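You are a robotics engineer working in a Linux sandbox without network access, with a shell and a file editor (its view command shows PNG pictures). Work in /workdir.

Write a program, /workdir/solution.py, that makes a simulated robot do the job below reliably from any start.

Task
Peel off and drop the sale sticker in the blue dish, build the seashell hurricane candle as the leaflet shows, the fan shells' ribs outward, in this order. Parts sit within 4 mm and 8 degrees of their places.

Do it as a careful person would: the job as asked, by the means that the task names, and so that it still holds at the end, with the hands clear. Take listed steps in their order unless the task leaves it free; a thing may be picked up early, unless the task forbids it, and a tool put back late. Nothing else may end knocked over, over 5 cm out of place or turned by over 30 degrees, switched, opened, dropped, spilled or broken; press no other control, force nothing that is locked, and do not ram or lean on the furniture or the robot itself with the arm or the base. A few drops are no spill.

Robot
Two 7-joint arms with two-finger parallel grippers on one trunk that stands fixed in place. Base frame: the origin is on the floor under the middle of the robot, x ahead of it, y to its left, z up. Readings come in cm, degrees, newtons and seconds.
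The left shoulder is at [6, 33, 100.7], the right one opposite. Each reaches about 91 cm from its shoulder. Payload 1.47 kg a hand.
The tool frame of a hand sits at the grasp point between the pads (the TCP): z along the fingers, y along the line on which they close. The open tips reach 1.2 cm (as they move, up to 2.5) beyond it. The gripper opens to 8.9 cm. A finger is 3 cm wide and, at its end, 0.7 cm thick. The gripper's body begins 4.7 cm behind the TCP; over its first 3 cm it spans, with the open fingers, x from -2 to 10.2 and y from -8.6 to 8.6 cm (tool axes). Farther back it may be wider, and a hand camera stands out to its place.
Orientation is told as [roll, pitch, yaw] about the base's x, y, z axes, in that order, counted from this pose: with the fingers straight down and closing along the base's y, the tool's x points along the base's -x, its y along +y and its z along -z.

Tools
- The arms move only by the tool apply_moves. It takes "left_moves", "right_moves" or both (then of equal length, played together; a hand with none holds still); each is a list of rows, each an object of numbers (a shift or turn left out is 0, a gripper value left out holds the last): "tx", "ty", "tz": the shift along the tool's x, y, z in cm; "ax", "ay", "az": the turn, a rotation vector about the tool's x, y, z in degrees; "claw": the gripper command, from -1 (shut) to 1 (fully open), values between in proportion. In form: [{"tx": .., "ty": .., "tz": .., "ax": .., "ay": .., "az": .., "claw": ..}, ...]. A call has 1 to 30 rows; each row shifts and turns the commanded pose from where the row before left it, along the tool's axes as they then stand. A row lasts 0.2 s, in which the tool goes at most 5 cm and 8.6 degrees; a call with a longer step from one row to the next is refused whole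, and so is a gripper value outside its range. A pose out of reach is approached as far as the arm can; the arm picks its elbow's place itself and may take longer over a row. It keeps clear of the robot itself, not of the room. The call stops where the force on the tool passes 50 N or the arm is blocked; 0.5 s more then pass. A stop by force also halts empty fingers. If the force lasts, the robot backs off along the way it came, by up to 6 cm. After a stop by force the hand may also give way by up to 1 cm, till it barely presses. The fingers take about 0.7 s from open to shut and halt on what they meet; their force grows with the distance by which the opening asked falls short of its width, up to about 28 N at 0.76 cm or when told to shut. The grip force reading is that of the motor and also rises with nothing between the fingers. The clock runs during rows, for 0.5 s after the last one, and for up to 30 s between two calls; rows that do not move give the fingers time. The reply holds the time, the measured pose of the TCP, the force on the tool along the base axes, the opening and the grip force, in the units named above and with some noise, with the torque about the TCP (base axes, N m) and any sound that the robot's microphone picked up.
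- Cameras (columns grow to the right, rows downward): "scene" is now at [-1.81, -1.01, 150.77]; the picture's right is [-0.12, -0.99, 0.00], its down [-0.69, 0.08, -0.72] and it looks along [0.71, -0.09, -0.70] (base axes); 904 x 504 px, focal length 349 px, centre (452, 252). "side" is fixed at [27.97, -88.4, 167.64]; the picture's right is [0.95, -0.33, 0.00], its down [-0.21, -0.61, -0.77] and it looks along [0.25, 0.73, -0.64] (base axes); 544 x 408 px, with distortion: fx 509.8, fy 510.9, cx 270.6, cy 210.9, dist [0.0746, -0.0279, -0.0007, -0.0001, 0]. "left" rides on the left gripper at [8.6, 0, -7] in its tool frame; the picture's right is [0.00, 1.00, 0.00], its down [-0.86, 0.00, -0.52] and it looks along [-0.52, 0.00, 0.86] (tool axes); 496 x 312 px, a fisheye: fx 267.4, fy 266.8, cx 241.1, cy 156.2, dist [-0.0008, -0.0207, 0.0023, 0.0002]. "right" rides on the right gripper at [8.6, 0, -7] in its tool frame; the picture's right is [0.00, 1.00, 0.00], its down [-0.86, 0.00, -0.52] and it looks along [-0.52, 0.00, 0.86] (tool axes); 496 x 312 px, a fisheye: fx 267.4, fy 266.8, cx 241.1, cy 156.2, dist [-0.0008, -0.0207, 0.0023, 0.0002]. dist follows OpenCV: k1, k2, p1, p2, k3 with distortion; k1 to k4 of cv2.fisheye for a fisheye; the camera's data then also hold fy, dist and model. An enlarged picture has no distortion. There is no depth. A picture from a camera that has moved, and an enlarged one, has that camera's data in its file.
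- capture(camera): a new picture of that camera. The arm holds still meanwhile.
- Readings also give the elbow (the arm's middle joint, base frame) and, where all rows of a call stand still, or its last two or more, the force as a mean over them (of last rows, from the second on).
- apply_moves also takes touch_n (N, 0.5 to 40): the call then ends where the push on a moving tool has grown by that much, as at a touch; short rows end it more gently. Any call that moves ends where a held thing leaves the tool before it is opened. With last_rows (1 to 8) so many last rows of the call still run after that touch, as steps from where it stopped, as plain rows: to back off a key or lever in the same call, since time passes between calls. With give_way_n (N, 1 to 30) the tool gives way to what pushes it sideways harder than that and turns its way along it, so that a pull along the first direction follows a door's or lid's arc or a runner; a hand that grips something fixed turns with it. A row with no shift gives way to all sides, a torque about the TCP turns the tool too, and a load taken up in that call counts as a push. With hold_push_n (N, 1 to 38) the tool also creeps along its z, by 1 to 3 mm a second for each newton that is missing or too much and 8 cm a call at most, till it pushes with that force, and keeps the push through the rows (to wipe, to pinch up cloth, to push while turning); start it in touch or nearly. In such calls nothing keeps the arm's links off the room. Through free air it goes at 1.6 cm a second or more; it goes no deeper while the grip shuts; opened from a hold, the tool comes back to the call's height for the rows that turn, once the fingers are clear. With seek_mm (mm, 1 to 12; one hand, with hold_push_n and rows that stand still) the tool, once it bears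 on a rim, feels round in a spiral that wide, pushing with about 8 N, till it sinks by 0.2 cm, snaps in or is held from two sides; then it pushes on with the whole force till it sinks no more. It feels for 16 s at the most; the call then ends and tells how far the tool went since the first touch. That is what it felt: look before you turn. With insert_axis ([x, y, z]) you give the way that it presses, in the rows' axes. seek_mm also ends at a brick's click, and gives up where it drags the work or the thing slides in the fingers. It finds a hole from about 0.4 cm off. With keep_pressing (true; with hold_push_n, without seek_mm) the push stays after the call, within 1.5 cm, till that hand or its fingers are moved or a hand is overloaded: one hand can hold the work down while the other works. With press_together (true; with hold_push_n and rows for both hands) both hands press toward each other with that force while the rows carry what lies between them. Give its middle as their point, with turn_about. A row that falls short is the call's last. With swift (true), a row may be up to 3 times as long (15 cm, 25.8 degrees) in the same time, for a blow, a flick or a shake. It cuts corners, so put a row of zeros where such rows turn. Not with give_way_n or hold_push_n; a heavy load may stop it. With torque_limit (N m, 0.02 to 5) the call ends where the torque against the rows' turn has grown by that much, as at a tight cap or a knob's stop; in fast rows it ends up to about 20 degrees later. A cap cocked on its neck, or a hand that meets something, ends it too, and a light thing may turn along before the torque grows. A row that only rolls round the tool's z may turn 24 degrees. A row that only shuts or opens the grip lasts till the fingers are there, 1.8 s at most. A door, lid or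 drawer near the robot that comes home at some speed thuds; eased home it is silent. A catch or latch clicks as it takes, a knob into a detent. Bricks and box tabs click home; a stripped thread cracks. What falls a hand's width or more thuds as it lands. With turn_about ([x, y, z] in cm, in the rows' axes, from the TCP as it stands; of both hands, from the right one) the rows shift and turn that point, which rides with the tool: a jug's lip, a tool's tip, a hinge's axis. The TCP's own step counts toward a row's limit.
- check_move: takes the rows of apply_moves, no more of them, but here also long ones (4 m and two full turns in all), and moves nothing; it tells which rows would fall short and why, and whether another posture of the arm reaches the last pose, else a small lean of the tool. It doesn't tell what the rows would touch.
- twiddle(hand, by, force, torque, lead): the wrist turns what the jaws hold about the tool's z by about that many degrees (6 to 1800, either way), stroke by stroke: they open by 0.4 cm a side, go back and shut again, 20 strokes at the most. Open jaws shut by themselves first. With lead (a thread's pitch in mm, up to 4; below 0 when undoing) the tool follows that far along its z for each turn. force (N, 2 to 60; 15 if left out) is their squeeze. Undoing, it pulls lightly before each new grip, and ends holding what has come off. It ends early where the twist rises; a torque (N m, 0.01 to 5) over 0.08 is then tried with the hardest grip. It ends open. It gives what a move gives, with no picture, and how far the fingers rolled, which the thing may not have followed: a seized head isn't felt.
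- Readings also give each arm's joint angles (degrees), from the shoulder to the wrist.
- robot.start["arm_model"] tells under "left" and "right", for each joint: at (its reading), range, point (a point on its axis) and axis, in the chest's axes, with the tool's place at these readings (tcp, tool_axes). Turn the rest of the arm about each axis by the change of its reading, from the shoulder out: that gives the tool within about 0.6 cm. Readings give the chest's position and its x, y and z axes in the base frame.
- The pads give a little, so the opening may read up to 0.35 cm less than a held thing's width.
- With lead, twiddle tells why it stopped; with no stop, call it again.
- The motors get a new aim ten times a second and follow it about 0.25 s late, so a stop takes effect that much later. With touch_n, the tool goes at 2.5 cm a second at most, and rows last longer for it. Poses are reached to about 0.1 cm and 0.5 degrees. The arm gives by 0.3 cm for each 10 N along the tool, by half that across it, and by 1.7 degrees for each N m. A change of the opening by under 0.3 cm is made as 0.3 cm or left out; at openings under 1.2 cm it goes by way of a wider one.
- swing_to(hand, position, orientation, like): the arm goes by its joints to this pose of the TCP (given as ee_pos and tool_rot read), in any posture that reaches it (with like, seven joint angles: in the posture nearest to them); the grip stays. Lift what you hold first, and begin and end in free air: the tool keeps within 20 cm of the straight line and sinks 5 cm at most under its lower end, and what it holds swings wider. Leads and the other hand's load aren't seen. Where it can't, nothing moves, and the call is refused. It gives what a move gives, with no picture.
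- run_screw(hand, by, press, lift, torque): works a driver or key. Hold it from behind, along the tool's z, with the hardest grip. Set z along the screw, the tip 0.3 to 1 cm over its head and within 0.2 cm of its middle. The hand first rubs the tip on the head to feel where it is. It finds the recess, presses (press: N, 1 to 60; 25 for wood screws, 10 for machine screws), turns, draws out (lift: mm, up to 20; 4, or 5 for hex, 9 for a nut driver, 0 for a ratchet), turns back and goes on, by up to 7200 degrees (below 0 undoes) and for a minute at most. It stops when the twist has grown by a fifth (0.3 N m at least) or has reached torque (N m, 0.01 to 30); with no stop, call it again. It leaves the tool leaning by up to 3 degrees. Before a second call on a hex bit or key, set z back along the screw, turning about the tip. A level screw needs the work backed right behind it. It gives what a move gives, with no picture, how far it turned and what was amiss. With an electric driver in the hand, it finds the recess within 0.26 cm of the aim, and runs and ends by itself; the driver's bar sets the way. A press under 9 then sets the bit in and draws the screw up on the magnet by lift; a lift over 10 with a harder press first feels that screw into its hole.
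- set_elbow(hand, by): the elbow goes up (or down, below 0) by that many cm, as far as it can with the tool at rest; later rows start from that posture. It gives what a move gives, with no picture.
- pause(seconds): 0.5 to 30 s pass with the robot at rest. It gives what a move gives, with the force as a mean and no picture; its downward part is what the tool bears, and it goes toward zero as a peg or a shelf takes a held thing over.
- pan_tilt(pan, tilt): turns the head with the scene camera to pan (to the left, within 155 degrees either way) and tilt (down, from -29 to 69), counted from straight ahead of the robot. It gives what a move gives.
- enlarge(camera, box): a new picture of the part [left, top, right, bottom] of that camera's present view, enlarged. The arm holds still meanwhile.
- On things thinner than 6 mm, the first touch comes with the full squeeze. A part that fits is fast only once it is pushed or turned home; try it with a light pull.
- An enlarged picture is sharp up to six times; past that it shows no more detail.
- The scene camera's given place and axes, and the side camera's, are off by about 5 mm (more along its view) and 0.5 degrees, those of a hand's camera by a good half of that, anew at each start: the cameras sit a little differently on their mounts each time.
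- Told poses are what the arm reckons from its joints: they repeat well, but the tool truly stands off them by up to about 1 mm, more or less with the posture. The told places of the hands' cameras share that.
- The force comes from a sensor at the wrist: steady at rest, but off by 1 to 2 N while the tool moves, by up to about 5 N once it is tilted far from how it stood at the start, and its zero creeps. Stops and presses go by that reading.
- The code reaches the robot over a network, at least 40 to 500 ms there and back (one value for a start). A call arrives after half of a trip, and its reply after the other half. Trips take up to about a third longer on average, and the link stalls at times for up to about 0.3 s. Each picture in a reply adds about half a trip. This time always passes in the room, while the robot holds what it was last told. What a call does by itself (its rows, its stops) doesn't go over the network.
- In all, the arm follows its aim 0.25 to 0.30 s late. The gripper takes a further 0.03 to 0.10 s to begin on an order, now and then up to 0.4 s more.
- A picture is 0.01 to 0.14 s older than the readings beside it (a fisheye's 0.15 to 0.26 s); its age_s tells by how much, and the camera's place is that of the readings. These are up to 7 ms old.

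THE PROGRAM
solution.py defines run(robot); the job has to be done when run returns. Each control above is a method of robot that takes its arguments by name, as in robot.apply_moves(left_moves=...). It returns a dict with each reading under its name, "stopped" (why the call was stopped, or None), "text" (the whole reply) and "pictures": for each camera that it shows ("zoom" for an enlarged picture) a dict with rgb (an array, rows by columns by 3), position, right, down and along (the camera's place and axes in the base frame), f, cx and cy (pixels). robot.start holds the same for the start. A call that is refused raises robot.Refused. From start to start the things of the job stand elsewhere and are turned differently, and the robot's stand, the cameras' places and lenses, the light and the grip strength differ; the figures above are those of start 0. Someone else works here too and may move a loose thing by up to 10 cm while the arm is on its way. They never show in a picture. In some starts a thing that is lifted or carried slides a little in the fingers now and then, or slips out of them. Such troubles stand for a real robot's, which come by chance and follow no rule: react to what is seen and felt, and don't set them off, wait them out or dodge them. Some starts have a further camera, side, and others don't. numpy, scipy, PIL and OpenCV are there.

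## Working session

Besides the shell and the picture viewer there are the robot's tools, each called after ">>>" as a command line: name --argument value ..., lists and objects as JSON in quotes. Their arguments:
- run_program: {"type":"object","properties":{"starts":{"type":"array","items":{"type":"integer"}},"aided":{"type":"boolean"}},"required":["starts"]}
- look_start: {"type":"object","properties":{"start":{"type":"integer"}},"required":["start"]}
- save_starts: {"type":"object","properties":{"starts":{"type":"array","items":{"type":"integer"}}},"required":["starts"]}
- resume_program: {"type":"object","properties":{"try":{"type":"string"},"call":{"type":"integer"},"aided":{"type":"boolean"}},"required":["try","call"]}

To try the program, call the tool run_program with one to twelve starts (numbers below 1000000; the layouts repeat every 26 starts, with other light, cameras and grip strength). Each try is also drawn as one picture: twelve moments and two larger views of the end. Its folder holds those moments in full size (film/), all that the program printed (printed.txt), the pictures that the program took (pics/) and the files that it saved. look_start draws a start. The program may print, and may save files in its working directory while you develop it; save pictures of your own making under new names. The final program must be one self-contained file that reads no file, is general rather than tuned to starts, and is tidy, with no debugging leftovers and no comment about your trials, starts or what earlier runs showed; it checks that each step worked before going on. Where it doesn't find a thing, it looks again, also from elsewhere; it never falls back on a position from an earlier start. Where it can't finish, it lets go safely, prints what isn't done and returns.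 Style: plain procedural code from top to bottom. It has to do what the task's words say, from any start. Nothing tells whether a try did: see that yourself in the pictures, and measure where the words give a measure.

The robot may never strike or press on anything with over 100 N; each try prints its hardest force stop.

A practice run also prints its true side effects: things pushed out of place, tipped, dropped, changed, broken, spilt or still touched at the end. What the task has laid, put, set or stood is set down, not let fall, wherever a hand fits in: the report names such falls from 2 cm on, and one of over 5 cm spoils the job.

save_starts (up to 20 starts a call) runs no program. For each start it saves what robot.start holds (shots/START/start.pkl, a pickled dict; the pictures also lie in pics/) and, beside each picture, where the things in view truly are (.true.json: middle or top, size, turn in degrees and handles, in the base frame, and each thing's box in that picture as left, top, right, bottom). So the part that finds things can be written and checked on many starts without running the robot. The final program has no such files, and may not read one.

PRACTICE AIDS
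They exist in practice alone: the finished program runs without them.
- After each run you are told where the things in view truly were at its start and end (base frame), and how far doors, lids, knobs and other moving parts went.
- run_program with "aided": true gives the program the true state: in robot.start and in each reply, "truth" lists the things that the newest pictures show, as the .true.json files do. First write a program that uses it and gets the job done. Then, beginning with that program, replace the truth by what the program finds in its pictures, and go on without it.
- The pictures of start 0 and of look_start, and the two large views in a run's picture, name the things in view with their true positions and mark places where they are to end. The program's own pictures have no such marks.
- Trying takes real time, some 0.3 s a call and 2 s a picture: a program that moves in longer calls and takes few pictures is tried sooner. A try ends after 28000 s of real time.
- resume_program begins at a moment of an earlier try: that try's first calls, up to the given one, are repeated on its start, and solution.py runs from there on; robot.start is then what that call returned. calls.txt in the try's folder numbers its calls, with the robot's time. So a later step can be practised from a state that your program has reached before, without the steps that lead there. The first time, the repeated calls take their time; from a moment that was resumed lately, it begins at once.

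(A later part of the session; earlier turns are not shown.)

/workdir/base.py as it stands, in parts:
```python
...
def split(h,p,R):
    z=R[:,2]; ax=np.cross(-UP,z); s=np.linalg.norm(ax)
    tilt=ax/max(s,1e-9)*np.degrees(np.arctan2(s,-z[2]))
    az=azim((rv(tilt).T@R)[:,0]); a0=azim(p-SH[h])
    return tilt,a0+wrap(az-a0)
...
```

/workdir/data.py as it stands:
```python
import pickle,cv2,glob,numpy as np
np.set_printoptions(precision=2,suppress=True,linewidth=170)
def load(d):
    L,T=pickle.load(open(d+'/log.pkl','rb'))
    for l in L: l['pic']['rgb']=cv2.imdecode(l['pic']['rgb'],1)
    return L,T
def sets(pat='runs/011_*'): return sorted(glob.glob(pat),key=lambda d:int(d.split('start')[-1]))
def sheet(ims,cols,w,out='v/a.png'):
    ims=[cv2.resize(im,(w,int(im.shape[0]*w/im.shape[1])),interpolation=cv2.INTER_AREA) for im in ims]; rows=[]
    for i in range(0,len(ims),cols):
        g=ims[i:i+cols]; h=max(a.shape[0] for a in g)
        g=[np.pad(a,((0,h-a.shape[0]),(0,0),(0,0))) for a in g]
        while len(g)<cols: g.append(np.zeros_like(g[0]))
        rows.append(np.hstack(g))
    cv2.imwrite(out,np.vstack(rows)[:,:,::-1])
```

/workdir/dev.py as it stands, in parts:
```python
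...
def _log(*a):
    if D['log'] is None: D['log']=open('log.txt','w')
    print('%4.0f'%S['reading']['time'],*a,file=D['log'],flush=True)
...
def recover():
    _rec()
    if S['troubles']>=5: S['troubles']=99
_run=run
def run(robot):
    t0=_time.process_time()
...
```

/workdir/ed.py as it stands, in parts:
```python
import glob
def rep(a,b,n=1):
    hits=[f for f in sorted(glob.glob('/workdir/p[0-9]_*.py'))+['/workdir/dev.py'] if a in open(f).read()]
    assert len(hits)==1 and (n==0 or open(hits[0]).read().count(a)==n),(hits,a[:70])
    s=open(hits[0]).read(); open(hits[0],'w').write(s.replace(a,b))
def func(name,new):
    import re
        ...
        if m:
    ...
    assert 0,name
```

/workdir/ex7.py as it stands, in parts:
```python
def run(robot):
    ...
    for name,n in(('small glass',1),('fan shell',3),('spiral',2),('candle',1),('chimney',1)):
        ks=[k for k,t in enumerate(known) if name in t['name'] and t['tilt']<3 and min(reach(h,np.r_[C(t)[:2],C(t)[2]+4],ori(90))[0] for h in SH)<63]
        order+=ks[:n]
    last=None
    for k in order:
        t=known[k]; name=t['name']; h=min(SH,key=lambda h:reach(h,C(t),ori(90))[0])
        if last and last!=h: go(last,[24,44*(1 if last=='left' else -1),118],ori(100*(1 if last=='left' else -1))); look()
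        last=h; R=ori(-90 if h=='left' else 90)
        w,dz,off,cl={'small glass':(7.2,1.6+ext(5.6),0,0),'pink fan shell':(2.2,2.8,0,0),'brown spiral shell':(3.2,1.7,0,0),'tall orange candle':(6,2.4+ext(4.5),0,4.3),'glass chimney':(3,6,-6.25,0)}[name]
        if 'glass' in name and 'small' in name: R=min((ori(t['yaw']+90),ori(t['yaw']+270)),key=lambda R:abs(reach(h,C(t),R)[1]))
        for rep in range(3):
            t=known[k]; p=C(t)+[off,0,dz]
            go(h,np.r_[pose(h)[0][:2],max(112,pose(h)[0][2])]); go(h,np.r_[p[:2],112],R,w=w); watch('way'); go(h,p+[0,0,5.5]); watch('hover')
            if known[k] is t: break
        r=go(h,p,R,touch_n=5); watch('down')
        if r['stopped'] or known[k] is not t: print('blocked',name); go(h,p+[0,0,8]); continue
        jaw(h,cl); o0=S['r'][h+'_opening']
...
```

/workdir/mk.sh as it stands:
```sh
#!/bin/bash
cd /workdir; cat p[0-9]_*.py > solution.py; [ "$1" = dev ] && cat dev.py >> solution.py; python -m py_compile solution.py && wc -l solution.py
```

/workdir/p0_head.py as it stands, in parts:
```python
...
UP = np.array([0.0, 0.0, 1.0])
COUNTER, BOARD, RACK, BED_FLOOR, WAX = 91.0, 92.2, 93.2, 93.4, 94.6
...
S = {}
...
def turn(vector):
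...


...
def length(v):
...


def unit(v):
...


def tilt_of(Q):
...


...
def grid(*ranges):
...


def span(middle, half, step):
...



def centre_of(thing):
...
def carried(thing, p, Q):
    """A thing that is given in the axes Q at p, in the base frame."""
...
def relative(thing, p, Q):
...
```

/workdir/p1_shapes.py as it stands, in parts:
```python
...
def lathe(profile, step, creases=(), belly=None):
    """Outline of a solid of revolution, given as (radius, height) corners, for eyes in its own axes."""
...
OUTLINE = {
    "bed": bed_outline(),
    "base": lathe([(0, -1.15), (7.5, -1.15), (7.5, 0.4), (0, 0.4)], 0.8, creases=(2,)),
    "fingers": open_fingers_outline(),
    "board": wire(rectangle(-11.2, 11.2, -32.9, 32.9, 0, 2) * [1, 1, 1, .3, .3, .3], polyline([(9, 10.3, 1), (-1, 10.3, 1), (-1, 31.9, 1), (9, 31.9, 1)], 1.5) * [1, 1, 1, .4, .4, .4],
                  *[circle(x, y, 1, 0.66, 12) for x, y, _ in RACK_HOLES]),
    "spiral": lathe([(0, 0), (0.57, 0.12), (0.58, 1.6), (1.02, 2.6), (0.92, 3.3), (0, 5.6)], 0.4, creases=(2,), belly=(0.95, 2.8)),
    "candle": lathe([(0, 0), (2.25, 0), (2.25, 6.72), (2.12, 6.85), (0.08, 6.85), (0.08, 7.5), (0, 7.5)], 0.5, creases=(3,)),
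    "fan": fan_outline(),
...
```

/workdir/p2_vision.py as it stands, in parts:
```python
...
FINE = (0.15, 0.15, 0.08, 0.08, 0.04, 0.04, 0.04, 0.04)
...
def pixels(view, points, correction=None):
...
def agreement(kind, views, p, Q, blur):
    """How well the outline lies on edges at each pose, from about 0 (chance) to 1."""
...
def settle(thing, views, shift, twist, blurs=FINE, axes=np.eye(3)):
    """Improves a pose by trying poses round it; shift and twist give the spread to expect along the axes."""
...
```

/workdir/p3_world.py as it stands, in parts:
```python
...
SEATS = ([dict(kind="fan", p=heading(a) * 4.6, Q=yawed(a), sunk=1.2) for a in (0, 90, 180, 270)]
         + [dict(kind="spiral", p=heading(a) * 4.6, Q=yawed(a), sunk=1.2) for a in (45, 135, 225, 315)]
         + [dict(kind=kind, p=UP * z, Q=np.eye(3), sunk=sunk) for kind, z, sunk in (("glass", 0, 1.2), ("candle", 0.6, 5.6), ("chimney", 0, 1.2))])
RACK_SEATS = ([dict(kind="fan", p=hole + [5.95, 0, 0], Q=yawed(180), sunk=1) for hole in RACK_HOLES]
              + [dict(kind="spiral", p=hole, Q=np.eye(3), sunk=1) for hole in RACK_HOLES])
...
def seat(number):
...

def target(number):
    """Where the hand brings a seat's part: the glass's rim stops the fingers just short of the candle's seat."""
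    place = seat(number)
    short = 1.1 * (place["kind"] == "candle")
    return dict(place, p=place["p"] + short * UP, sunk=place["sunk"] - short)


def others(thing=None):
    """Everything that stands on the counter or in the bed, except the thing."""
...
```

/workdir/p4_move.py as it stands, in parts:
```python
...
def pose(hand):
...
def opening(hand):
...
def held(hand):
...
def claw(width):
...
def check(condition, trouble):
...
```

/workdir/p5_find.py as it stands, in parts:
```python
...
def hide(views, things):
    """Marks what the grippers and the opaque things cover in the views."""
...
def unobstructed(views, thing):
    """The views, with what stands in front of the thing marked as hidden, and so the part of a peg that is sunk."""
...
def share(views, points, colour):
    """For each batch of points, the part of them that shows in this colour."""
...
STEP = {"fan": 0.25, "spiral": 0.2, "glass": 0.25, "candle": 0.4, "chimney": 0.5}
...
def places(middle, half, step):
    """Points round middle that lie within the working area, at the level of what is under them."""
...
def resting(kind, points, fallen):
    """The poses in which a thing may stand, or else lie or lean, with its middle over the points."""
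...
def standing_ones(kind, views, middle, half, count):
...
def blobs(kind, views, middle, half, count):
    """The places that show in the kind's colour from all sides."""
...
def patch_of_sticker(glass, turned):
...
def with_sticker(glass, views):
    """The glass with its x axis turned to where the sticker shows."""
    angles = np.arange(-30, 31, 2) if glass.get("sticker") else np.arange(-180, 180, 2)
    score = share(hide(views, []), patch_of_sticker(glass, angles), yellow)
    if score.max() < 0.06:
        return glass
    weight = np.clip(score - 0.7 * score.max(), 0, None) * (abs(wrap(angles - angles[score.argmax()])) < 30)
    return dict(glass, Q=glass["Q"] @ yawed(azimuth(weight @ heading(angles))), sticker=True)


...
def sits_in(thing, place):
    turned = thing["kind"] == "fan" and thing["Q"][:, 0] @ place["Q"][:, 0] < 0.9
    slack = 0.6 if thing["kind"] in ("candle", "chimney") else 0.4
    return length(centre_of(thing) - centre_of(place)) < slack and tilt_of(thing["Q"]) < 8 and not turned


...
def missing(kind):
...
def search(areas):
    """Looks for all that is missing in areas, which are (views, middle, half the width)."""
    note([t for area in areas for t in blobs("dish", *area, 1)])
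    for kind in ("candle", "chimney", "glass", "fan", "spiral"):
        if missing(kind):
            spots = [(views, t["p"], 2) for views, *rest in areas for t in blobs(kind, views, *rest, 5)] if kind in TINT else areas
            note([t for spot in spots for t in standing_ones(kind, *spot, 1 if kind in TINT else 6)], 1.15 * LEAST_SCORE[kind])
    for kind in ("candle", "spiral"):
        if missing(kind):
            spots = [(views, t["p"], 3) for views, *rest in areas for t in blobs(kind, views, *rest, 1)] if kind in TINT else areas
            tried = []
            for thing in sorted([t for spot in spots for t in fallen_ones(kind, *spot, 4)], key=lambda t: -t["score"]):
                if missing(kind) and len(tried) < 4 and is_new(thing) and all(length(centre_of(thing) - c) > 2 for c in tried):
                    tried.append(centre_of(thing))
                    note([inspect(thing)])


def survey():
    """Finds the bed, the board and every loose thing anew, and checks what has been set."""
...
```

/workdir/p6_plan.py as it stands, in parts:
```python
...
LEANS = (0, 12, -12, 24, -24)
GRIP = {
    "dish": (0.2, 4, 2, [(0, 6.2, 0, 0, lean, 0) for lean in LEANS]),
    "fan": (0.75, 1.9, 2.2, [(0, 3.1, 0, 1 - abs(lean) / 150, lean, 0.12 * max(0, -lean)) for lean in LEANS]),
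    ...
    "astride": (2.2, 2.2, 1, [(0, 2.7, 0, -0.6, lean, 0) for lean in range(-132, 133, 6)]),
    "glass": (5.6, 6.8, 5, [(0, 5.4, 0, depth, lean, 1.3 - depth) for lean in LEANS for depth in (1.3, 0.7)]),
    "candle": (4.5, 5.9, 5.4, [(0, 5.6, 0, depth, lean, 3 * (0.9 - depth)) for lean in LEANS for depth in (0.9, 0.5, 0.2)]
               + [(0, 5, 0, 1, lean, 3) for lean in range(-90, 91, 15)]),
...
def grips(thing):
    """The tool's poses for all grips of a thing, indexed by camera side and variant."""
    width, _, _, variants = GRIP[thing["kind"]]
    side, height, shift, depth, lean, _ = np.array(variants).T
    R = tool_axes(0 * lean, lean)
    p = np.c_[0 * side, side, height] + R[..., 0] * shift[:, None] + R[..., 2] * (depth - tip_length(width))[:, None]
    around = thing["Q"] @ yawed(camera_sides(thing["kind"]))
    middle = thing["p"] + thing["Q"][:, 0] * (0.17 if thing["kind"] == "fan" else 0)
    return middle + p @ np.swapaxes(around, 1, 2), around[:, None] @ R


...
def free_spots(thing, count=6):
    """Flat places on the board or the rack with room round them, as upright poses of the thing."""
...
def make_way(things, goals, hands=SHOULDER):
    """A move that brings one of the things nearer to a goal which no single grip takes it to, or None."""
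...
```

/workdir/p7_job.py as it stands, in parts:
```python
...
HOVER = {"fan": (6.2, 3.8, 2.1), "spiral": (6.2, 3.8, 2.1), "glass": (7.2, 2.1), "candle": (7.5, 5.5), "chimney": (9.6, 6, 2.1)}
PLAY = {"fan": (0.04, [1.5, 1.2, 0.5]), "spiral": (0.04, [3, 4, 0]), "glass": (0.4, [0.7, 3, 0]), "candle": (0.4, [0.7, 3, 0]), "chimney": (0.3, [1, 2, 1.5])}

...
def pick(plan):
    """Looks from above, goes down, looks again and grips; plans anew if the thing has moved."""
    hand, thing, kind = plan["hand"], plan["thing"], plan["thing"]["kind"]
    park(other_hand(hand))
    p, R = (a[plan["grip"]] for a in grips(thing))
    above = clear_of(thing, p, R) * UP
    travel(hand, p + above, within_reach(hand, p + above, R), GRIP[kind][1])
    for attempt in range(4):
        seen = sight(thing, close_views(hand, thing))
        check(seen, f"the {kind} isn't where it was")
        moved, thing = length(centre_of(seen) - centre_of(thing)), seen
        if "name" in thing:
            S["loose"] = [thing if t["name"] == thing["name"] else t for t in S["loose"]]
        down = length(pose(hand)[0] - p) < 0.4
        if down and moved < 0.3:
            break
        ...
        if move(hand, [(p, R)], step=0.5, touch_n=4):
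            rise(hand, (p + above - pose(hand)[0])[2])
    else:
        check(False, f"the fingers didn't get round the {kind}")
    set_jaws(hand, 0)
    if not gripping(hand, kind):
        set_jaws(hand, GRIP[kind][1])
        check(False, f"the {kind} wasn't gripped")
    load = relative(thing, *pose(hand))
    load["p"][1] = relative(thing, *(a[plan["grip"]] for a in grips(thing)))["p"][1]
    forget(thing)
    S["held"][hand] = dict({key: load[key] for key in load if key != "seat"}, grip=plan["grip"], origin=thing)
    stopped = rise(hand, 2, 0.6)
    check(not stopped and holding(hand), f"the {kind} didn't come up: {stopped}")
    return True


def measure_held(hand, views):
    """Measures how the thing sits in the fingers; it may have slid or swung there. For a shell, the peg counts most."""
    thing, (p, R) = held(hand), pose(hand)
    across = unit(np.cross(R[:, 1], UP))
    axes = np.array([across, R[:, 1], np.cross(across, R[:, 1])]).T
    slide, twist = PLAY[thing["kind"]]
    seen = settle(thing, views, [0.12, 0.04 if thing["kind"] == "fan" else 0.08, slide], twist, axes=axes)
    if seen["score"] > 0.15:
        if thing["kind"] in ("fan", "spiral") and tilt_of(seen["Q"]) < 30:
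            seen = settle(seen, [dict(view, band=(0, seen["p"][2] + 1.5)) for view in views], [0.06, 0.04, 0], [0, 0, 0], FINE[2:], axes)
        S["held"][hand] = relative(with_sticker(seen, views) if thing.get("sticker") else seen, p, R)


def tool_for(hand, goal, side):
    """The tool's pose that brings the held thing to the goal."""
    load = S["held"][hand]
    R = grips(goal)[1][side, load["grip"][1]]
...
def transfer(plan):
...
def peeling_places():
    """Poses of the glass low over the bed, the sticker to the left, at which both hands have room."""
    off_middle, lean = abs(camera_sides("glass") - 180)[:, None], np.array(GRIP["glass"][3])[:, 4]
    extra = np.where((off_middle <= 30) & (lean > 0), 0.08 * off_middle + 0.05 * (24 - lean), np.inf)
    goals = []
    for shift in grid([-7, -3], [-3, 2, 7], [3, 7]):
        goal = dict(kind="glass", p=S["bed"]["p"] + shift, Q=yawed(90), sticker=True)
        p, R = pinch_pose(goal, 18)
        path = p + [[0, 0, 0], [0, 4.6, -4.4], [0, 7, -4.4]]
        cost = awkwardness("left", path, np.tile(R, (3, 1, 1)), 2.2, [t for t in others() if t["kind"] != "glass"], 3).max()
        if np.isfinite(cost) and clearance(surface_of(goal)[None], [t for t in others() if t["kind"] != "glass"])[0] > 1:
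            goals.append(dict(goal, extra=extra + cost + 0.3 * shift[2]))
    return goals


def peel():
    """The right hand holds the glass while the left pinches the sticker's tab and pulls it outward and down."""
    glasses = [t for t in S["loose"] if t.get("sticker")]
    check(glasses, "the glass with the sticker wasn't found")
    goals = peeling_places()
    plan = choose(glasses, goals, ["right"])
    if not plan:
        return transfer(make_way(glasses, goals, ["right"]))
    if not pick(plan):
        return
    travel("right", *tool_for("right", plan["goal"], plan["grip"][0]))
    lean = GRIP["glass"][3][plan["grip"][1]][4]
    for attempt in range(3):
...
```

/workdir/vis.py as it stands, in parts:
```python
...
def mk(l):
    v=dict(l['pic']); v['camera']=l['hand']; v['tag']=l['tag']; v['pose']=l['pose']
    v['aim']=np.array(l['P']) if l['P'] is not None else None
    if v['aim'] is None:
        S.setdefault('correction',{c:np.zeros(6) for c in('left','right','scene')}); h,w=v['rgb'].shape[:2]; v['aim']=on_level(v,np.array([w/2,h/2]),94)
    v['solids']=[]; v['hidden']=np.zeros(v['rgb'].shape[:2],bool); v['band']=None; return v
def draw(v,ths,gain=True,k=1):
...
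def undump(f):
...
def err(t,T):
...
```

View /workdir/v/a.png

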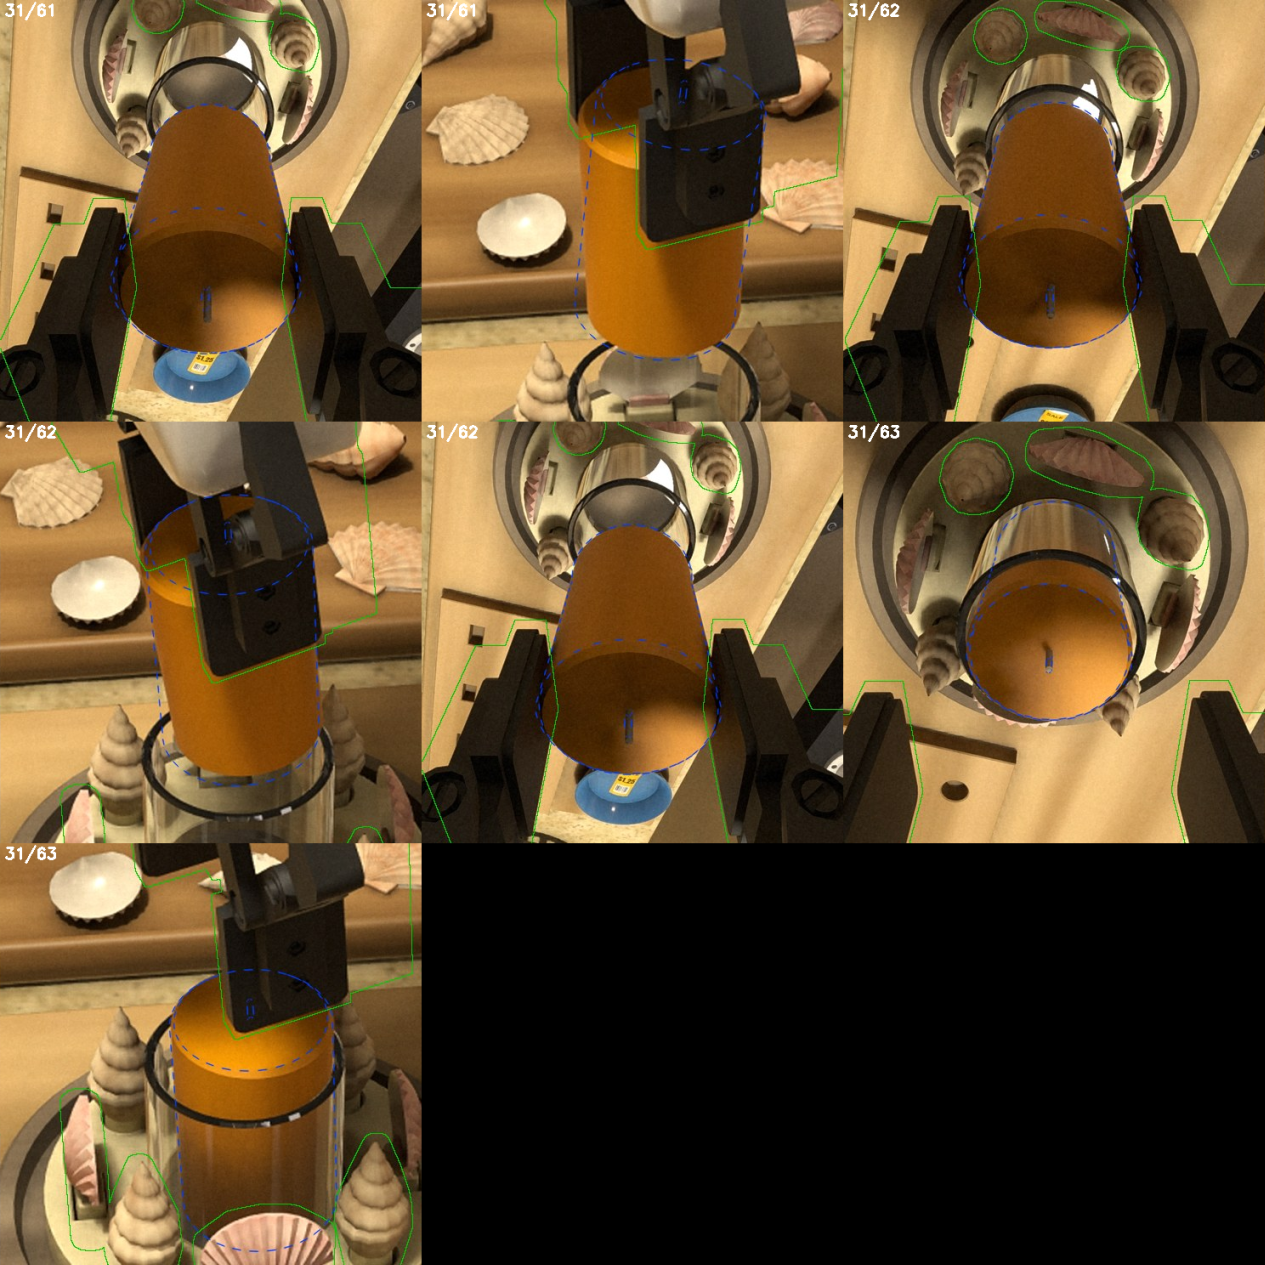

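```bash
cd /workdir && cat > t27.py <<'E'
exec(open('vis.py').read())
data=[]
for f in sorted(glob.glob('runs/022_start*/d*_sight.pkl')):
    t=pickle.load(open(f,'rb'))[1]
    if t['kind']!='candle': continue
    V,t,T=undump(f)
    b=[x for x in T if 'orange candle' in x['name']]
    if not b: continue
    th=dict(t,p=np.r_[b[0]['centre'][:2],BOARD],Q=np.eye(3))
    data.append((unobstructed(V,th),th,dict(S['correction'])))
print(len(data))
def sc(prof,cre):
    OUTLINE['candle']=lathe(prof,.5,creases=cre); out=[]
    for V,th,c in data[::2]:
        S['correction']=c; g=grid(span(0,.12,.06),span(0,.12,.06),[0])
        out.append(agreement('candle',V,th['p']+g,np.tile(np.eye(3),(len(g),1,1)),.04).max())
    return np.mean(out)
res=[]
for r in (2.2,2.25):
  for rt in (1.85,1.95,2.05,2.12):
    for hb in (6.5,6.6,6.72):
      for ht in (6.75,6.85,6.95):
        res.append((sc([(0,0),(r,0),(r,hb),(rt,ht),(.08,ht),(.08,7.5),(0,7.5)],(3,)),sc([(0,0),(r,0),(r,hb),(rt,ht),(.08,ht),(.08,7.5),(0,7.5)],(2,3)),r,rt,hb,ht))
for x in sorted(res)[-6:]: print(np.array(x))
print([np.array(x) for x in res if x[2:]==(2.25,2.12,6.72,6.85)])
for x in sorted(res,key=lambda x:x[1])[-4:]: print(np.array(x))
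E
python t27.py
```

```text
26
[0.75 0.73 2.2  2.12 6.6  6.75]
[0.75 0.73 2.2  2.12 6.5  6.85]
[0.76 0.74 2.2  2.12 6.6  6.85]
[0.77 0.74 2.2  2.05 6.72 6.85]
[0.77 0.74 2.2  2.12 6.72 6.75]
[0.77 0.74 2.2  2.12 6.72 6.85]
[array([0.74, 0.73, 2.25, 2.12, 6.72, 6.85])]
[0.77 0.74 2.2  2.05 6.72 6.85]
[0.77 0.74 2.2  2.12 6.72 6.75]
[0.76 0.74 2.2  2.12 6.6  6.85]
[0.77 0.74 2.2  2.12 6.72 6.85]
```

```bash
cd /workdir && cat > e6.py <<'E'
from ed import *
rep('''lathe([(0, 0), (2.25, 0), (2.25, 6.72), (2.12, 6.85)''','''lathe([(0, 0), (2.22, 0), (2.22, 6.72), (2.1, 6.85)''')
rep('''PLAY = {"fan": (0.04, [1.5, 1.2, 0.5]), "spiral": (0.04, [3, 4, 0]), "glass": (0.4, [0.7, 3, 0]), "candle": (0.4, [0.7, 3, 0]), "chimney": (0.3, [1, 2, 1.5])}''',
'''PLAY = {"fan": (0.04, [0, 1.2, 0]), "spiral": (0.04, [3, 4, 0]), "glass": (0.4, [0.4, 1, 0]), "candle": (0.4, [0.3, 0.5, 0]), "chimney": (0.3, [1, 2, 1.5])}''')
rep('''(0.17 if thing["kind"] == "fan" else 0)''','''(0.25 if thing["kind"] == "fan" else 0)''')
rep('''    load = relative(thing, *pose(hand))
    load["p"][1] = relative(thing, *(a[plan["grip"]] for a in grips(thing)))["p"][1]
''','''    p, R = (a[plan["grip"]] for a in grips(thing))
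    load = relative(thing, p, R)
    load["p"] += (p - pose(hand)[0]) @ R * [1, 0, 1]
''')
func('measure_held','''
def measure_held(hand, views):
    """Measures how the thing sits in the fingers; it may have slid or swung there. For a shell, the peg counts most."""
    thing, (p, R) = held(hand), pose(hand)
    across = unit(np.cross(R[:, 1], UP))
    axes = np.array([across, R[:, 1], np.cross(across, R[:, 1])]).T
    (slide, twist), fan = PLAY[thing["kind"]], thing["kind"] == "fan"
    seen = settle(thing, views, [0.12, 0 if fan else 0.08, slide], twist, axes=axes)
    if seen["score"] > 0.15:
        peg = [dict(view, band=(0, seen["p"][2] + 1.5)) for view in views]
        if fan:
            seen = settle(seen, peg, [0.06, 0.02, 0], [3, 0, 0], FINE, axes)
        elif thing["kind"] == "spiral" and tilt_of(seen["Q"]) < 30:
            seen = settle(seen, peg, [0.06, 0.04, 0], [0, 0, 0], FINE[2:], axes)
        S["held"][hand] = relative(with_sticker(seen, views) if thing.get("sticker") else seen, p, R)
''')
func('target','''
def target(number):
    """Where the hand brings a seat's part. A fan is let go leaning a little inward, as it is apt to tip toward its ribs,
    and the glass's rim stops the fingers just short of the candle's seat."""
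    place = seat(number)
    short, lean = 1.1 * (place["kind"] == "candle"), -1.5 * (place["kind"] == "fan")
    return dict(place, p=place["p"] + short * UP + 0.02 * -lean * place["Q"][:, 0], Q=place["Q"] @ turn([0, lean, 0]), sunk=place["sunk"] - short)
''')
rep('''[(0, 6.2, 0, 0, lean, 0) for lean in LEANS]''','''[(1.3, 6.2, 0, 0, lean, 0) for lean in LEANS]''')
rep('''    slack = 0.6 if thing["kind"] in ("candle", "chimney") else 0.4''','''    slack = {"candle": 0.6, "chimney": 0.6, "fan": 0.32}.get(thing["kind"], 0.4)''')
E
python e6.py; ./mk.sh dev; sed -n '/^ 1[0-9][0-9] PICK.*fan/,/^ 4[0-9][0-9] PICK/p' runs/022_start28/log.txt | grep -v "held\|jaws\|lower" | cut -c1-220 | head -30; grep -A12 TROUBLE runs/022_start33/log.txt runs/022_start32/log.txt -h | grep "TROUBLE\|search\|PICK" | cut -c1-200
cat > t28.py <<'E'
exec(open('vis.py').read())
for f in sorted(glob.glob('runs/022_start3[06]/d*_held.pkl')):
    h,load=pickle.load(open(f,'rb'))[1]
    if load['kind']!='fan': continue
    V,(h,load),T=undump(f)
    if sum(v['camera']==h for v in V)!=2: continue
    p,R=pose(h); th=carried(load,p,R); sgn=np.sign(th['Q'][:,0]@R[:,1])
    load['p'][1]=-.25*sgn; S['held'][h]=load; measure_held(h,V); t=held(h)
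    print(f[5:22],'foot %.2f'%(sgn*S['held'][h]['p'][1]),'out tilt %.1f'%np.degrees(-t['Q'][2,0]),'score %.2f'%t['score'],err(t,T))
E
python t28.py
```

```text
1719 solution.py
 195 PICK call 119 right fan  [61.3  1.6 94.8] tilt 0 -> 0 side 270 (0, 3.1, 0, 1.0, 0) cost -0.2
 200   sight fan 0.68 0.68 moved 0.12 err[ 0.04 -0.17  0.  ] t0/0 yaw1 #18
 205   sight fan 0.41 0.41 moved 0.09 err[ 0.05 -0.09  0.  ] t0/0 yaw3 #19
 236   in_seat 0 True True 0.69 off [ 0.1  -0.03 -0.07] tilt 2 seat err[-0.08  0.02  0.  ] t0/0 yaw-0 #22
 236 PICK call 157 left fan  [60.9 18.5 95.8] tilt 0 -> 1 side 270 (0, 3.1, 0, 1.0, 0) cost 0.8
 251   sight fan None 0.38  err[-0.3  -0.02  1.  ] t0/0 yaw-179 #23
 251 TROUBLE RuntimeError: the fan isn't where it was ['run', 'step', 'transfer', 'pick', 'check']
 311  search di 0.76 [48 21 93] ca 0.83 [44  4 96] ch 0.72 [ 53 -38 100] gl 0.71 [ 46 -24  96] fa 0.66 [61  7 95] fa 0.60 [61 13 95] fa 0.43 [61 18 96] sp 0.61 [55 13 95] sp 0.55 [48 10 95] sp 0.47 [58 23 94] sp 0.47 [ 6
 311 PICK call 196 left fan  [60.8 18.3 95.8] tilt 0 -> 1 side 270 (0, 3.1, 0, 1.0, 0) cost -0.1
 330   sight fan 0.50 0.50 moved 1.08 err[ 0.04 -0.09  0.  ] t0/0 yaw-1 #28
 332 PICK call 202 left fan  [61.2 18.4 94.8] tilt 0 -> 1 side 270 (0, 3.1, 0, 1.0, 0) cost -0.1
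 339   sight fan 0.56 0.56 moved 0.06 err[-0.01 -0.12  0.  ] t0/0 yaw1 #29
 343   sight fan 0.55 0.55 moved 0.10 err[-0.02 -0.03  0.  ] t0/0 yaw3 #30
 351   bed True 0.79 moved [0.05 0.15] err[0.04 0.04 0.  ] t0/0 yaw-0 #31
 372   in_seat 1 True True 0.69 off [-0.01  0.02 -0.22] tilt 3 seat err[-0.06 -0.06  0.  ] t0/0 yaw-0 #34
 372 PICK call 240 left fan  [61.3  7.2 94.8] tilt 0 -> 2 side 90 (0, 3.1, 0, 1.0, 0) cost 0.0
 378   sight fan 0.62 0.62 moved 0.12 err[0.03 0.01 0.  ] t0/0 yaw-1 #35
 382   sight fan 0.62 0.62 moved 0.08 err[ 0.01 -0.07  0.  ] t0/0 yaw-2 #36
 410   in_seat 2 True True 0.74 off [-0.11 -0.04 -0.03] tilt 1 seat err[0.14 0.12 0.  ] t0/0 yaw-1 #39
 410 PICK call 278 left fan  [61.3 12.9 94.8] tilt 0 -> 3 side 270 (0, 3.1, 0, 0.92, 12) cost 3.2
 816 TROUBLE RuntimeError: the candle isn't where it was ['run', 'step', 'transfer', 'pick', 'check']
 887  search di 0.80 [53 21 93] ca 0.87 [54  6 96] ch 0.66 [ 59 -43 100] [2, 0, 1, 3, 6, 7, 5, 4, 8]
 887 PICK call 513 right candle  [54.4  6.2 96. ] tilt 0 -> 9 side 330 (0, 5.6, 0, 0.5, 0) cost 3.2
 953 PICK call 549 right chimney  [ 58.6 -43.2 100.2] tilt 1 -> 10 side 90 (-6.25, 10.6, 0, 1.4, 0) cost -1.0
 623 TROUBLE RuntimeError: the chimney isn't where it was ['run', 'step', 'transfer', 'pick', 'check']
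 682  search di 0.79 [46 29 93] ch 0.58 [ 63 -42  99] [0, 1, 3, 2, 4, 7, 6, 5, 8, 9]
 682 PICK call 504 right chimney  [ 63.3 -42.5  99. ] tilt 1 -> 10 side 345 (6.25, 10.6, 0, 1.4, 0) cost 0.0
022_start30/d015_ foot -0.27 out tilt -0.2 score 0.53 [ 0.02 -0.16 -0.05  1.3   1.3 ]
022_start30/d020_ foot -0.25 out tilt -0.4 score 0.63 [ 0.12  0.22  0.04 -2.08  1.06]
022_start30/d025_ foot -0.24 out tilt -0.5 score 0.60 [-0.08 -0.06  0.03 -2.15  0.1 ]
022_start30/d031_ foot -0.31 out tilt 1.0 score 0.38 [ 0.34  0.22 -0.11 -0.42 -3.15]
022_start30/d036_ foot -0.24 out tilt -0.4 score 0.50 [-0.12 -0.   -0.04 -0.82  1.39]
022_start30/d042_ foot -0.22 out tilt -0.8 score 0.30 [-0.14 -0.1  -0.08 -0.03 -0.01]
022_start36/d015_ foot -0.28 out tilt 0.1 score 0.49 [-0.11 -0.11 -0.13  3.78 -0.94]
022_start36/d020_ foot -0.24 out tilt -0.4 score 0.50 [ 0.14 -0.02  0.03 -0.09  0.66]
022_start36/d025_ foot -0.23 out tilt -0.5 score 0.49 [-0.09  0.05  0.05  2.44  1.01]
022_start36/d030_ foot -0.24 out tilt -0.6 score 0.52 [ 0.07  0.16 -0.05  0.01  1.67]
022_start36/d035_ foot -0.25 out tilt -0.0 score 0.58 [ 0.01  0.11  0.    0.13 -4.64]
022_start36/d040_ foot -0.39 out tilt 2.6 score 0.54 [-0.07  0.14  0.08  0.39 -1.01]
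022_start36/d044_ foot -0.38 out tilt 2.7 score 0.55 [-0.15  0.19 -0.09  0.25 -2.18]
```

```bash
cd /workdir && cat > t28.py <<'E'
exec(open('vis.py').read())
ims=[]
for f in ['runs/022_start36/d035_held.pkl','runs/022_start30/d031_held.pkl']:
    V,(h,load),T=undump(f)
    p,R=pose(h); th=carried(load,p,R); sgn=np.sign(th['Q'][:,0]@R[:,1])
    load['p'][1]=-.25*sgn; S['held'][h]=load; measure_held(h,V); t=held(h)
    peg=[dict(v,band=(0,t['p'][2]+1.5)) for v in V]
    x=span(0,.4,.04)
    for v in peg: print(v['camera'],agreement('fan',[v],t['p']+np.outer(x,t['Q'][:,0]),np.tile(t['Q'],(len(x),1,1)),.04))
    for v in V[:2]:
        im=draw(v,[t],k=2); c=(pixels(v,t['p']+1.2*UP)*2).astype(int); ims.append(np.pad(im,((200,200),(200,200),(0,0)))[c[1]:c[1]+400,c[0]:c[0]+400])
cv2.imwrite('v/a.png',np.vstack([np.hstack(ims[:2]),np.hstack(ims[2:])])[:,:,::-1])
E
python t28.py
```

```text
left [0.22 0.25 0.25 0.28 0.36 0.42 0.47 0.49 0.41 0.3  0.14 0.14 0.16 0.18 0.19 0.18 0.23 0.35 0.33 0.27 0.25]
scene [-0.06 -0.03  0.01  0.09  0.24  0.33  0.31  0.24  0.12  0.03 -0.03 -0.05 -0.03 -0.01  0.   -0.01 -0.04 -0.03 -0.01 -0.01 -0.01]
left [0.25 0.23 0.22 0.25 0.3  0.36 0.44 0.48 0.43 0.29 0.11 0.03 0.01 0.03 0.05 0.05 0.19 0.34 0.31 0.22 0.16]
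right [-0.11 -0.14 -0.13 -0.12 -0.12 -0.09  0.    0.15  0.27  0.31  0.3   0.04  0.06  0.14  0.19  0.17  0.06 -0.    0.05 -0.02 -0.06]
scene [0.04 0.04 0.02 0.04 0.14 0.18 0.27 0.36 0.47 0.56 0.58 0.56 0.49 0.38 0.19 0.09 0.07 0.06 0.05 0.08 0.1 ]
right [-0.12 -0.14 -0.15 -0.18 -0.19 -0.17 -0.09  0.07  0.18  0.27  0.27 -0.04 -0.08 -0.1  -0.1  -0.09 -0.09  0.08  0.06  0.01 -0.05]
```

```bash
cd /workdir && cat > e6.py <<'E'
from ed import *
func('measure_held','''
def measure_held(hand, views):
    """Measures how the thing sits in the fingers; it may have slid or swung there. For a shell, the peg counts most."""
    thing, (p, R) = held(hand), pose(hand)
    across = unit(np.cross(R[:, 1], UP))
    axes = np.array([across, R[:, 1], np.cross(across, R[:, 1])]).T
    slide, twist = PLAY[thing["kind"]]
    seen = settle(thing, views, [0.12, 0.02 if thing["kind"] == "fan" else 0.08, slide], twist, axes=axes)
    peg = [dict(view, band=(0, seen["p"][2] + 1.5)) for view in views]
    if thing["kind"] == "fan":
        seen = settle(seen, peg, [0.06, 0.02, 0], [3, 0, 0], FINE, axes)
    elif thing["kind"] == "spiral" and tilt_of(seen["Q"]) < 30:
        seen = settle(seen, peg, [0.06, 0.04, 0], [0, 0, 0], FINE[2:], axes)
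    if seen["score"] > 0.15:
        S["held"][hand] = relative(with_sticker(seen, views) if thing.get("sticker") else seen, p, R)
''')
func('standing_poses','''
def standing_poses(kind, middle, half):
    """Upright poses round middle: in the holes of the rack and the bed, and anywhere else clear of them."""
    p, Q = resting(kind, places(middle, half, STEP[kind]), False)
    for t in [carried(t, S["board"]["p"], S["board"]["Q"]) for t in RACK_SEATS] + [seat(k) for k in range(len(SEATS))]:
        if t["kind"] == kind and abs(t["p"] - middle)[:2].max() < half + 1:
            clear = length((p - t["p"])[:, :2]) > (1.3 if kind == "fan" else 0.7)
            p, Q = np.vstack([p[clear], [t["p"]]]), np.vstack([Q[clear], [t["Q"]]])
    return p, Q
''')
E
python e6.py; ./mk.sh dev; cat > t28.py <<'E'
exec(open('vis.py').read())
for f in sorted(glob.glob('runs/022_start3[06]/d*_held.pkl')):
    h,load=pickle.load(open(f,'rb'))[1]
    if load['kind']!='fan': continue
    V,(h,load),T=undump(f)
    if sum(v['camera']==h for v in V)!=2: continue
    p,R=pose(h); th=carried(load,p,R); sgn=np.sign(th['Q'][:,0]@R[:,1])
    load['p'][1]=-.25*sgn; S['held'][h]=load; measure_held(h,V); t=held(h)
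    print(f[5:22],'foot %.2f'%(sgn*S['held'][h]['p'][1]),'out tilt %.1f'%np.degrees(-t['Q'][2,0]),'score %.2f'%t['score'],err(t,T))
for f in sorted(glob.glob('runs/022_start28/d*_area.pkl')):
    V,(m,h),T=undump(f)
    if m[1]<0: continue
    S['loose']=[]
    for b in blobs('fan',V,m,h,5):
        for t in standing_ones('fan',V,b['p'],2,1): print(f[-14:],'%.2f'%t['score'],centre_of(t),err(t,T))
E
python t28.py
```

```text
1721 solution.py
022_start30/d015_ foot -0.26 out tilt -0.3 score 0.53 [ 0.   -0.17 -0.04  1.3   0.97]
022_start30/d020_ foot -0.27 out tilt -0.4 score 0.62 [ 0.15  0.12  0.02 -2.1   1.95]
022_start30/d025_ foot -0.26 out tilt -0.4 score 0.60 [-0.09 -0.06  0.04 -2.15  0.  ]
022_start30/d031_ foot -0.33 out tilt 1.1 score 0.37 [-0.09  0.12 -0.14 -0.42 -3.72]
022_start30/d036_ foot -0.25 out tilt -0.1 score 0.52 [-0.12 -0.01 -0.03 -0.82  1.58]
022_start30/d042_ foot -0.22 out tilt -1.0 score 0.31 [-0.15 -0.1  -0.07 -0.03  0.05]
022_start36/d015_ foot -0.29 out tilt 0.2 score 0.50 [-0.12 -0.12 -0.13  3.78 -0.79]
022_start36/d020_ foot -0.25 out tilt -0.5 score 0.50 [ 0.15 -0.03  0.03 -0.09  1.  ]
022_start36/d025_ foot -0.24 out tilt -0.2 score 0.50 [-0.09  0.04  0.05  2.44  0.5 ]
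022_start36/d030_ foot -0.23 out tilt -0.1 score 0.51 [ 0.07  0.14 -0.05  0.01  1.38]
022_start36/d035_ foot -0.41 out tilt 2.6 score 0.48 [-0.05  0.17 -0.03  0.13 -2.28]
022_start36/d040_ foot -0.37 out tilt 1.3 score 0.54 [-0.03  0.17  0.09  0.39 -2.65]
022_start36/d044_ foot -0.38 out tilt 2.5 score 0.55 [-0.17  0.19 -0.1   0.24 -2.3 ]
/d003_area.pkl 0.62 [61.34  1.58 94.8 ] [ 0.14 -0.12  0.    0.2   0.  ]
/d003_area.pkl 0.63 [61.31  7.2  94.8 ] [ 0.11 -0.1   0.   -1.34  0.  ]
/d003_area.pkl 0.54 [61.29 12.81 94.8 ] [ 0.09 -0.09  0.    0.9   0.  ]
/d003_area.pkl 0.46 [61.39 18.44 94.8 ] [ 0.19 -0.06  0.    0.52  0.  ]
/d025_area.pkl 0.66 [61.32  7.24 94.8 ] [ 0.12 -0.06  0.    0.13  0.  ]
/d025_area.pkl 0.60 [61.33 12.86 94.8 ] [ 0.13 -0.04  0.    0.7   0.  ]
/d025_area.pkl 0.54 [61.33 18.44 94.8 ] [ 0.13 -0.06  0.   -1.09  0.  ]
/d025_area.pkl 0.54 [61.33 18.44 94.8 ] [ 0.13 -0.06  0.   -1.09  0.  ]
```

```bash
cd /workdir && python - <<'E'
import re,glob,collections
import numpy as np
for f in sorted(glob.glob('runs/0[12][0-9]_start*/log.txt')):
    kind=None; out=[]; n=0
    for l in open(f):
        if 'PICK' in l:
            m=re.search(r'(left|right) (\w+) ',l); kind=m[2]; n+=1
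        elif '  held' in l and kind:
            m=re.search(r'before err\[(.*?)\]',l)
            if m and abs(float(m[1].split()[2]))>.27: out.append('%s@%s h%s'%(kind,l[:4].strip(),m[1].split()[2]))
        elif 'foot' in l and 'jaws' in l:
            m=re.search(r'err\[(.*?)\]',l)
            if m and abs(float(m[1].split()[2]))>.27: out.append('%s@%s r%s'%(kind,l[:4].strip(),m[1].split()[2]))
        elif 'left the' in l or 'HEARD' in l: out.append(l.strip()[:90])
    print(f[5:16],n,out)
E
grep -B8 -A8 "left the tool" runs/020_start13/log.txt | cut -c1-200 | head -40
```

```text
016_start0/ 1 []
016_start5/ 3 []
017_start0/ 1 ['glass@112 h-1.56']
017_start5/ 5 []
018_start0/ 12 ['fan@222 r-0.35', 'fan@266 r-0.28', 'fan@358 r-0.63', 'candle@610 r-0.65']
018_start3/ 12 ['fan@235 r-0.94']
018_start5/ 7 ['fan@200 r-0.44', 'fan@254 r-0.6', 'fan@370 r-0.93', 'fan@408 r-0.9']
018_start6/ 6 ['fan@197 r-0.5', 'fan@348 r-1.01', "412    HEARD ['heard: thud, thud']"]
019_start1/ 6 []
019_start3/ 12 []
019_start5/ 4 []
019_start6/ 6 []
020_start11 14 []
020_start13 10 ['150    STOP row 5 (right hand): the held thing left the tool; the comma [([45.27, -9.91, 1', '152 TROUBLE RuntimeError: the right hand stopped on its way: stopped in row 5 (right hand)']
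020_start8/ 13 []
020_start9/ 13 ['spiral@699 h-0.31']
021_start12 15 []
021_start13 15 []
021_start16 15 ['spiral@610 h-0.28']
021_start17 12 []
021_start22 14 ['chimney@766 h-0.5']
021_start8/ 14 ['chimney@1163 h-0.49']
022_start27 13 []
022_start28 15 []
022_start30 14 []
022_start31 12 []
022_start32 13 []
022_start33 14 []
022_start36 13 ['chimney@985 h-0.44']
022_start40 12 []
022_start45 12 []
022_start49 15 []
022_start50 12 []
022_start51 14 []
 124   inspect 0.65 [62.61 31.53 93.56] -> 0.77 0.69 err[-0.    0.1   0.04] t66/65 az -5 #4
 124  search di 0.99 [42 25 93] ca 0.84 [43 15 96] ch 0.58 [ 53 -36 100] gl 0.69 [ 45 -17  96] fa 0.71 [56 12 95] fa 0.69 [56 17 95] fa 0.69 [56 23 95] fa 0.68 [56 29 95] sp 0.48 [60 12 95] sp 0.47 [4
 124 PICK call 47 right glass  [ 44.6 -17.2  96.2] tilt 0 -> [ 45.75  -4.03 100.4 ] side 195 (0, 5.4, 0, 1.3, 12) cost 6.0
 133    ELBOW left [-1.5, 16.5, 124.3] [-4.41, 19.0, 124.8] 1.2 s None
 138    ELBOW right [2.01, -28.9, 129.91] [1.9, -28.9, 129.9] 1.1 s None
 140   sight glass 0.71 0.71 moved 0.03 err[-0.06 -0.1   0.  ] t0/0 yaw-1 #7
 146   sight glass 0.51 0.49 moved 0.10 err[ 0.03 -0.05  0.  ] t0/0 yaw0 #8
 149   jaws right 0 -> 5.51  F [0.0, -0.5, -0.1]
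 150    STOP row 5 (right hand): the held thing left the tool; the comma [([45.27, -9.91, 106.63], [0.0, -0.6, -0.3])]
 152 TROUBLE RuntimeError: the right hand stopped on its way: stopped in row 5 (right hand): the held thing left the tool; the commanded pose is now the measured one ['run', 'step', 'peel', 'travel', 
 260   inspect 0.68 [62.68 31.52 93.5 ] -> 0.76 0.70 err[0.03 0.08 0.01] t66/65 az -5 #11
 260  search di 0.99 [42 25 93] ca 0.85 [43 15 96] ch 0.57 [ 53 -36 100] gl 0.68 [ 45 -18  96] fa 0.72 [56 12 95] fa 0.70 [56 17 95] fa 0.67 [56 23 95] fa 0.66 [56 29 95] sp 0.47 [60 12 95] sp 0.46 [6
 260 PICK call 104 right glass  [ 45.3 -17.9  96.2] tilt 0 -> [ 45.77  -4.05 100.4 ] side 180 (0, 5.4, 0, 1.3, 24) cost 5.9
 275   sight glass 0.68 0.68 moved 0.04 err[-0.01 -0.09  0.  ] t0/0 yaw-2 #14
 281   sight glass 0.52 0.52 moved 0.08 err[ 0.06 -0.05  0.  ] t0/0 yaw0 #15
 284   jaws right 0 -> 5.6  F [-0.1, -0.4, 0.1]
 296   held 0.50 before err[ 0.02 -0.05 -0.04] t0/0 yaw-0 after err[-0.07 -0.05 -0.05] t0/0 yaw0 #16
 301   jaws left 0 -> 0.41  F [0.1, 5.4, 0.1]
```

```bash
cd /workdir && cat > e6.py <<'E'
from ed import *
rep('''for lean in LEANS for depth in (1.3, 0.7)]),''','''for lean in LEANS for depth in (1.3, 0.7)]
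              + [(0, 4.4, 0, 1, lean, 3) for lean in range(-90, 91, 15)]),''')
rep('''    for kind in ("candle", "spiral"):
        if missing(kind):''','''    for kind in ("candle", "glass", "spiral"):
        if missing(kind):''')
rep('''    angles = np.arange(-30, 31, 2) if glass.get("sticker") else np.arange(-180, 180, 2)
    score = share(hide(views, []), patch_of_sticker(glass, angles), yellow)
    if score.max() < 0.06:''','''    angles = np.arange(-30, 31, 2) if glass.get("sticker") else np.arange(-180, 180, 2)
    score = share(hide(views, []), patch_of_sticker(glass, angles), yellow)
    if score.max() < 0.06 or not glass.get("sticker") and tilt_of(glass["Q"]) > 30:''')
rep('''    glasses = [t for t in S["loose"] if t.get("sticker")]
    check(glasses, "the glass with the sticker wasn't found")
''','''    glasses = [t for t in S["loose"] if t["kind"] == "glass"]
    check(glasses, "the glass wasn't found")
    if tilt_of(glasses[0]["Q"]) > 30:
        transfer(make_way(glasses, free_spots(glasses[0])))
        return survey()
    check(glasses[0].get("sticker"), "the sticker wasn't seen on the glass")
''')
s=open('/workdir/dev.py').read()
s=s.replace("if S['troubles']>=5","if S['troubles']>=8")
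s=s.replace("_run=run\n","""DROP=[]
_send=send
def send(hand,rows,**o):
    L=S['held'][hand]
    if L and L['kind'] in DROP and len(rows)>=5 and not o and max(abs(r.get(k,0)) for r in rows for k in('tx','ty','tz'))>2:
        rng=np.random.default_rng(int(S['reading']['time']*100)); DROP.remove(L['kind']); k=int(rng.integers(0,min(len(rows)-2,6)))
        rows=[dict(r) for r in rows[:k+3]]; rows[k]['claw']=claw(opening(hand)+1)
        _send(hand,rows); _send(hand,[{'claw':-1.}]); _log('DROPPED',L['kind'],'row',k,pose(hand)[0])
        return 'forced drop'
    return _send(hand,rows,**o)
_run=run
""")
open('/workdir/dev.py','w').write(s)
E
python e6.py; sed -i "s/^DROP=.*/DROP=['glass','spiral','candle','chimney']/" dev.py; ./mk.sh dev; python off.py 0 8 12
```

```text
1736 solution.py
0 R:gl>air/12(5) L:fa>2(1) L:fa>3(1) L:fa>0(1) L:fa>1(1) L:sp>5(1) L:sp>6(1) L:sp>7(1) R:sp>4(2) R:gl>8(4) R:ca>9(3) R:ch>10(0) 10s
8 R:gl>air/12(5) R:fa>1(1) L:fa>0(1) L:fa>3(2) L:fa>2(4) L:sp>5(1) L:sp>6(2) R:sp~45>4(7) L:roll[0. 1.]/-90(5) L:sp~89>lie/-84(25) L:sp~85>spot/-60(15) R:sp>7(1) R:gl>8(4) R:ca>9(3) R:ch>10(0) 52s
12 R:gl>air/12(5) R:fa>1(2) R:fa>0/12(4) L:fa>3/12(4) L:fa>2/12(5) R:sp>4(1) L:sp>5/-12(6) L:sp>7/-12(6) L:roll[-0. -1.]/-108(8) L:sp~94>lie/-108(34) R:sp~85>spot/36(19) R:sp>6(1) R:gl>8(4) R:ca>9(3) R:ch>10(0) 37s
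```

```bash
cd /workdir && python - <<'E'
from ed import *
rep('''(off_middle <= 30) & (lean > 0)''','''(off_middle <= 30) & np.isin(lean, (12, 24))''')
E
./mk.sh dev
```

```text
1736 solution.py
```

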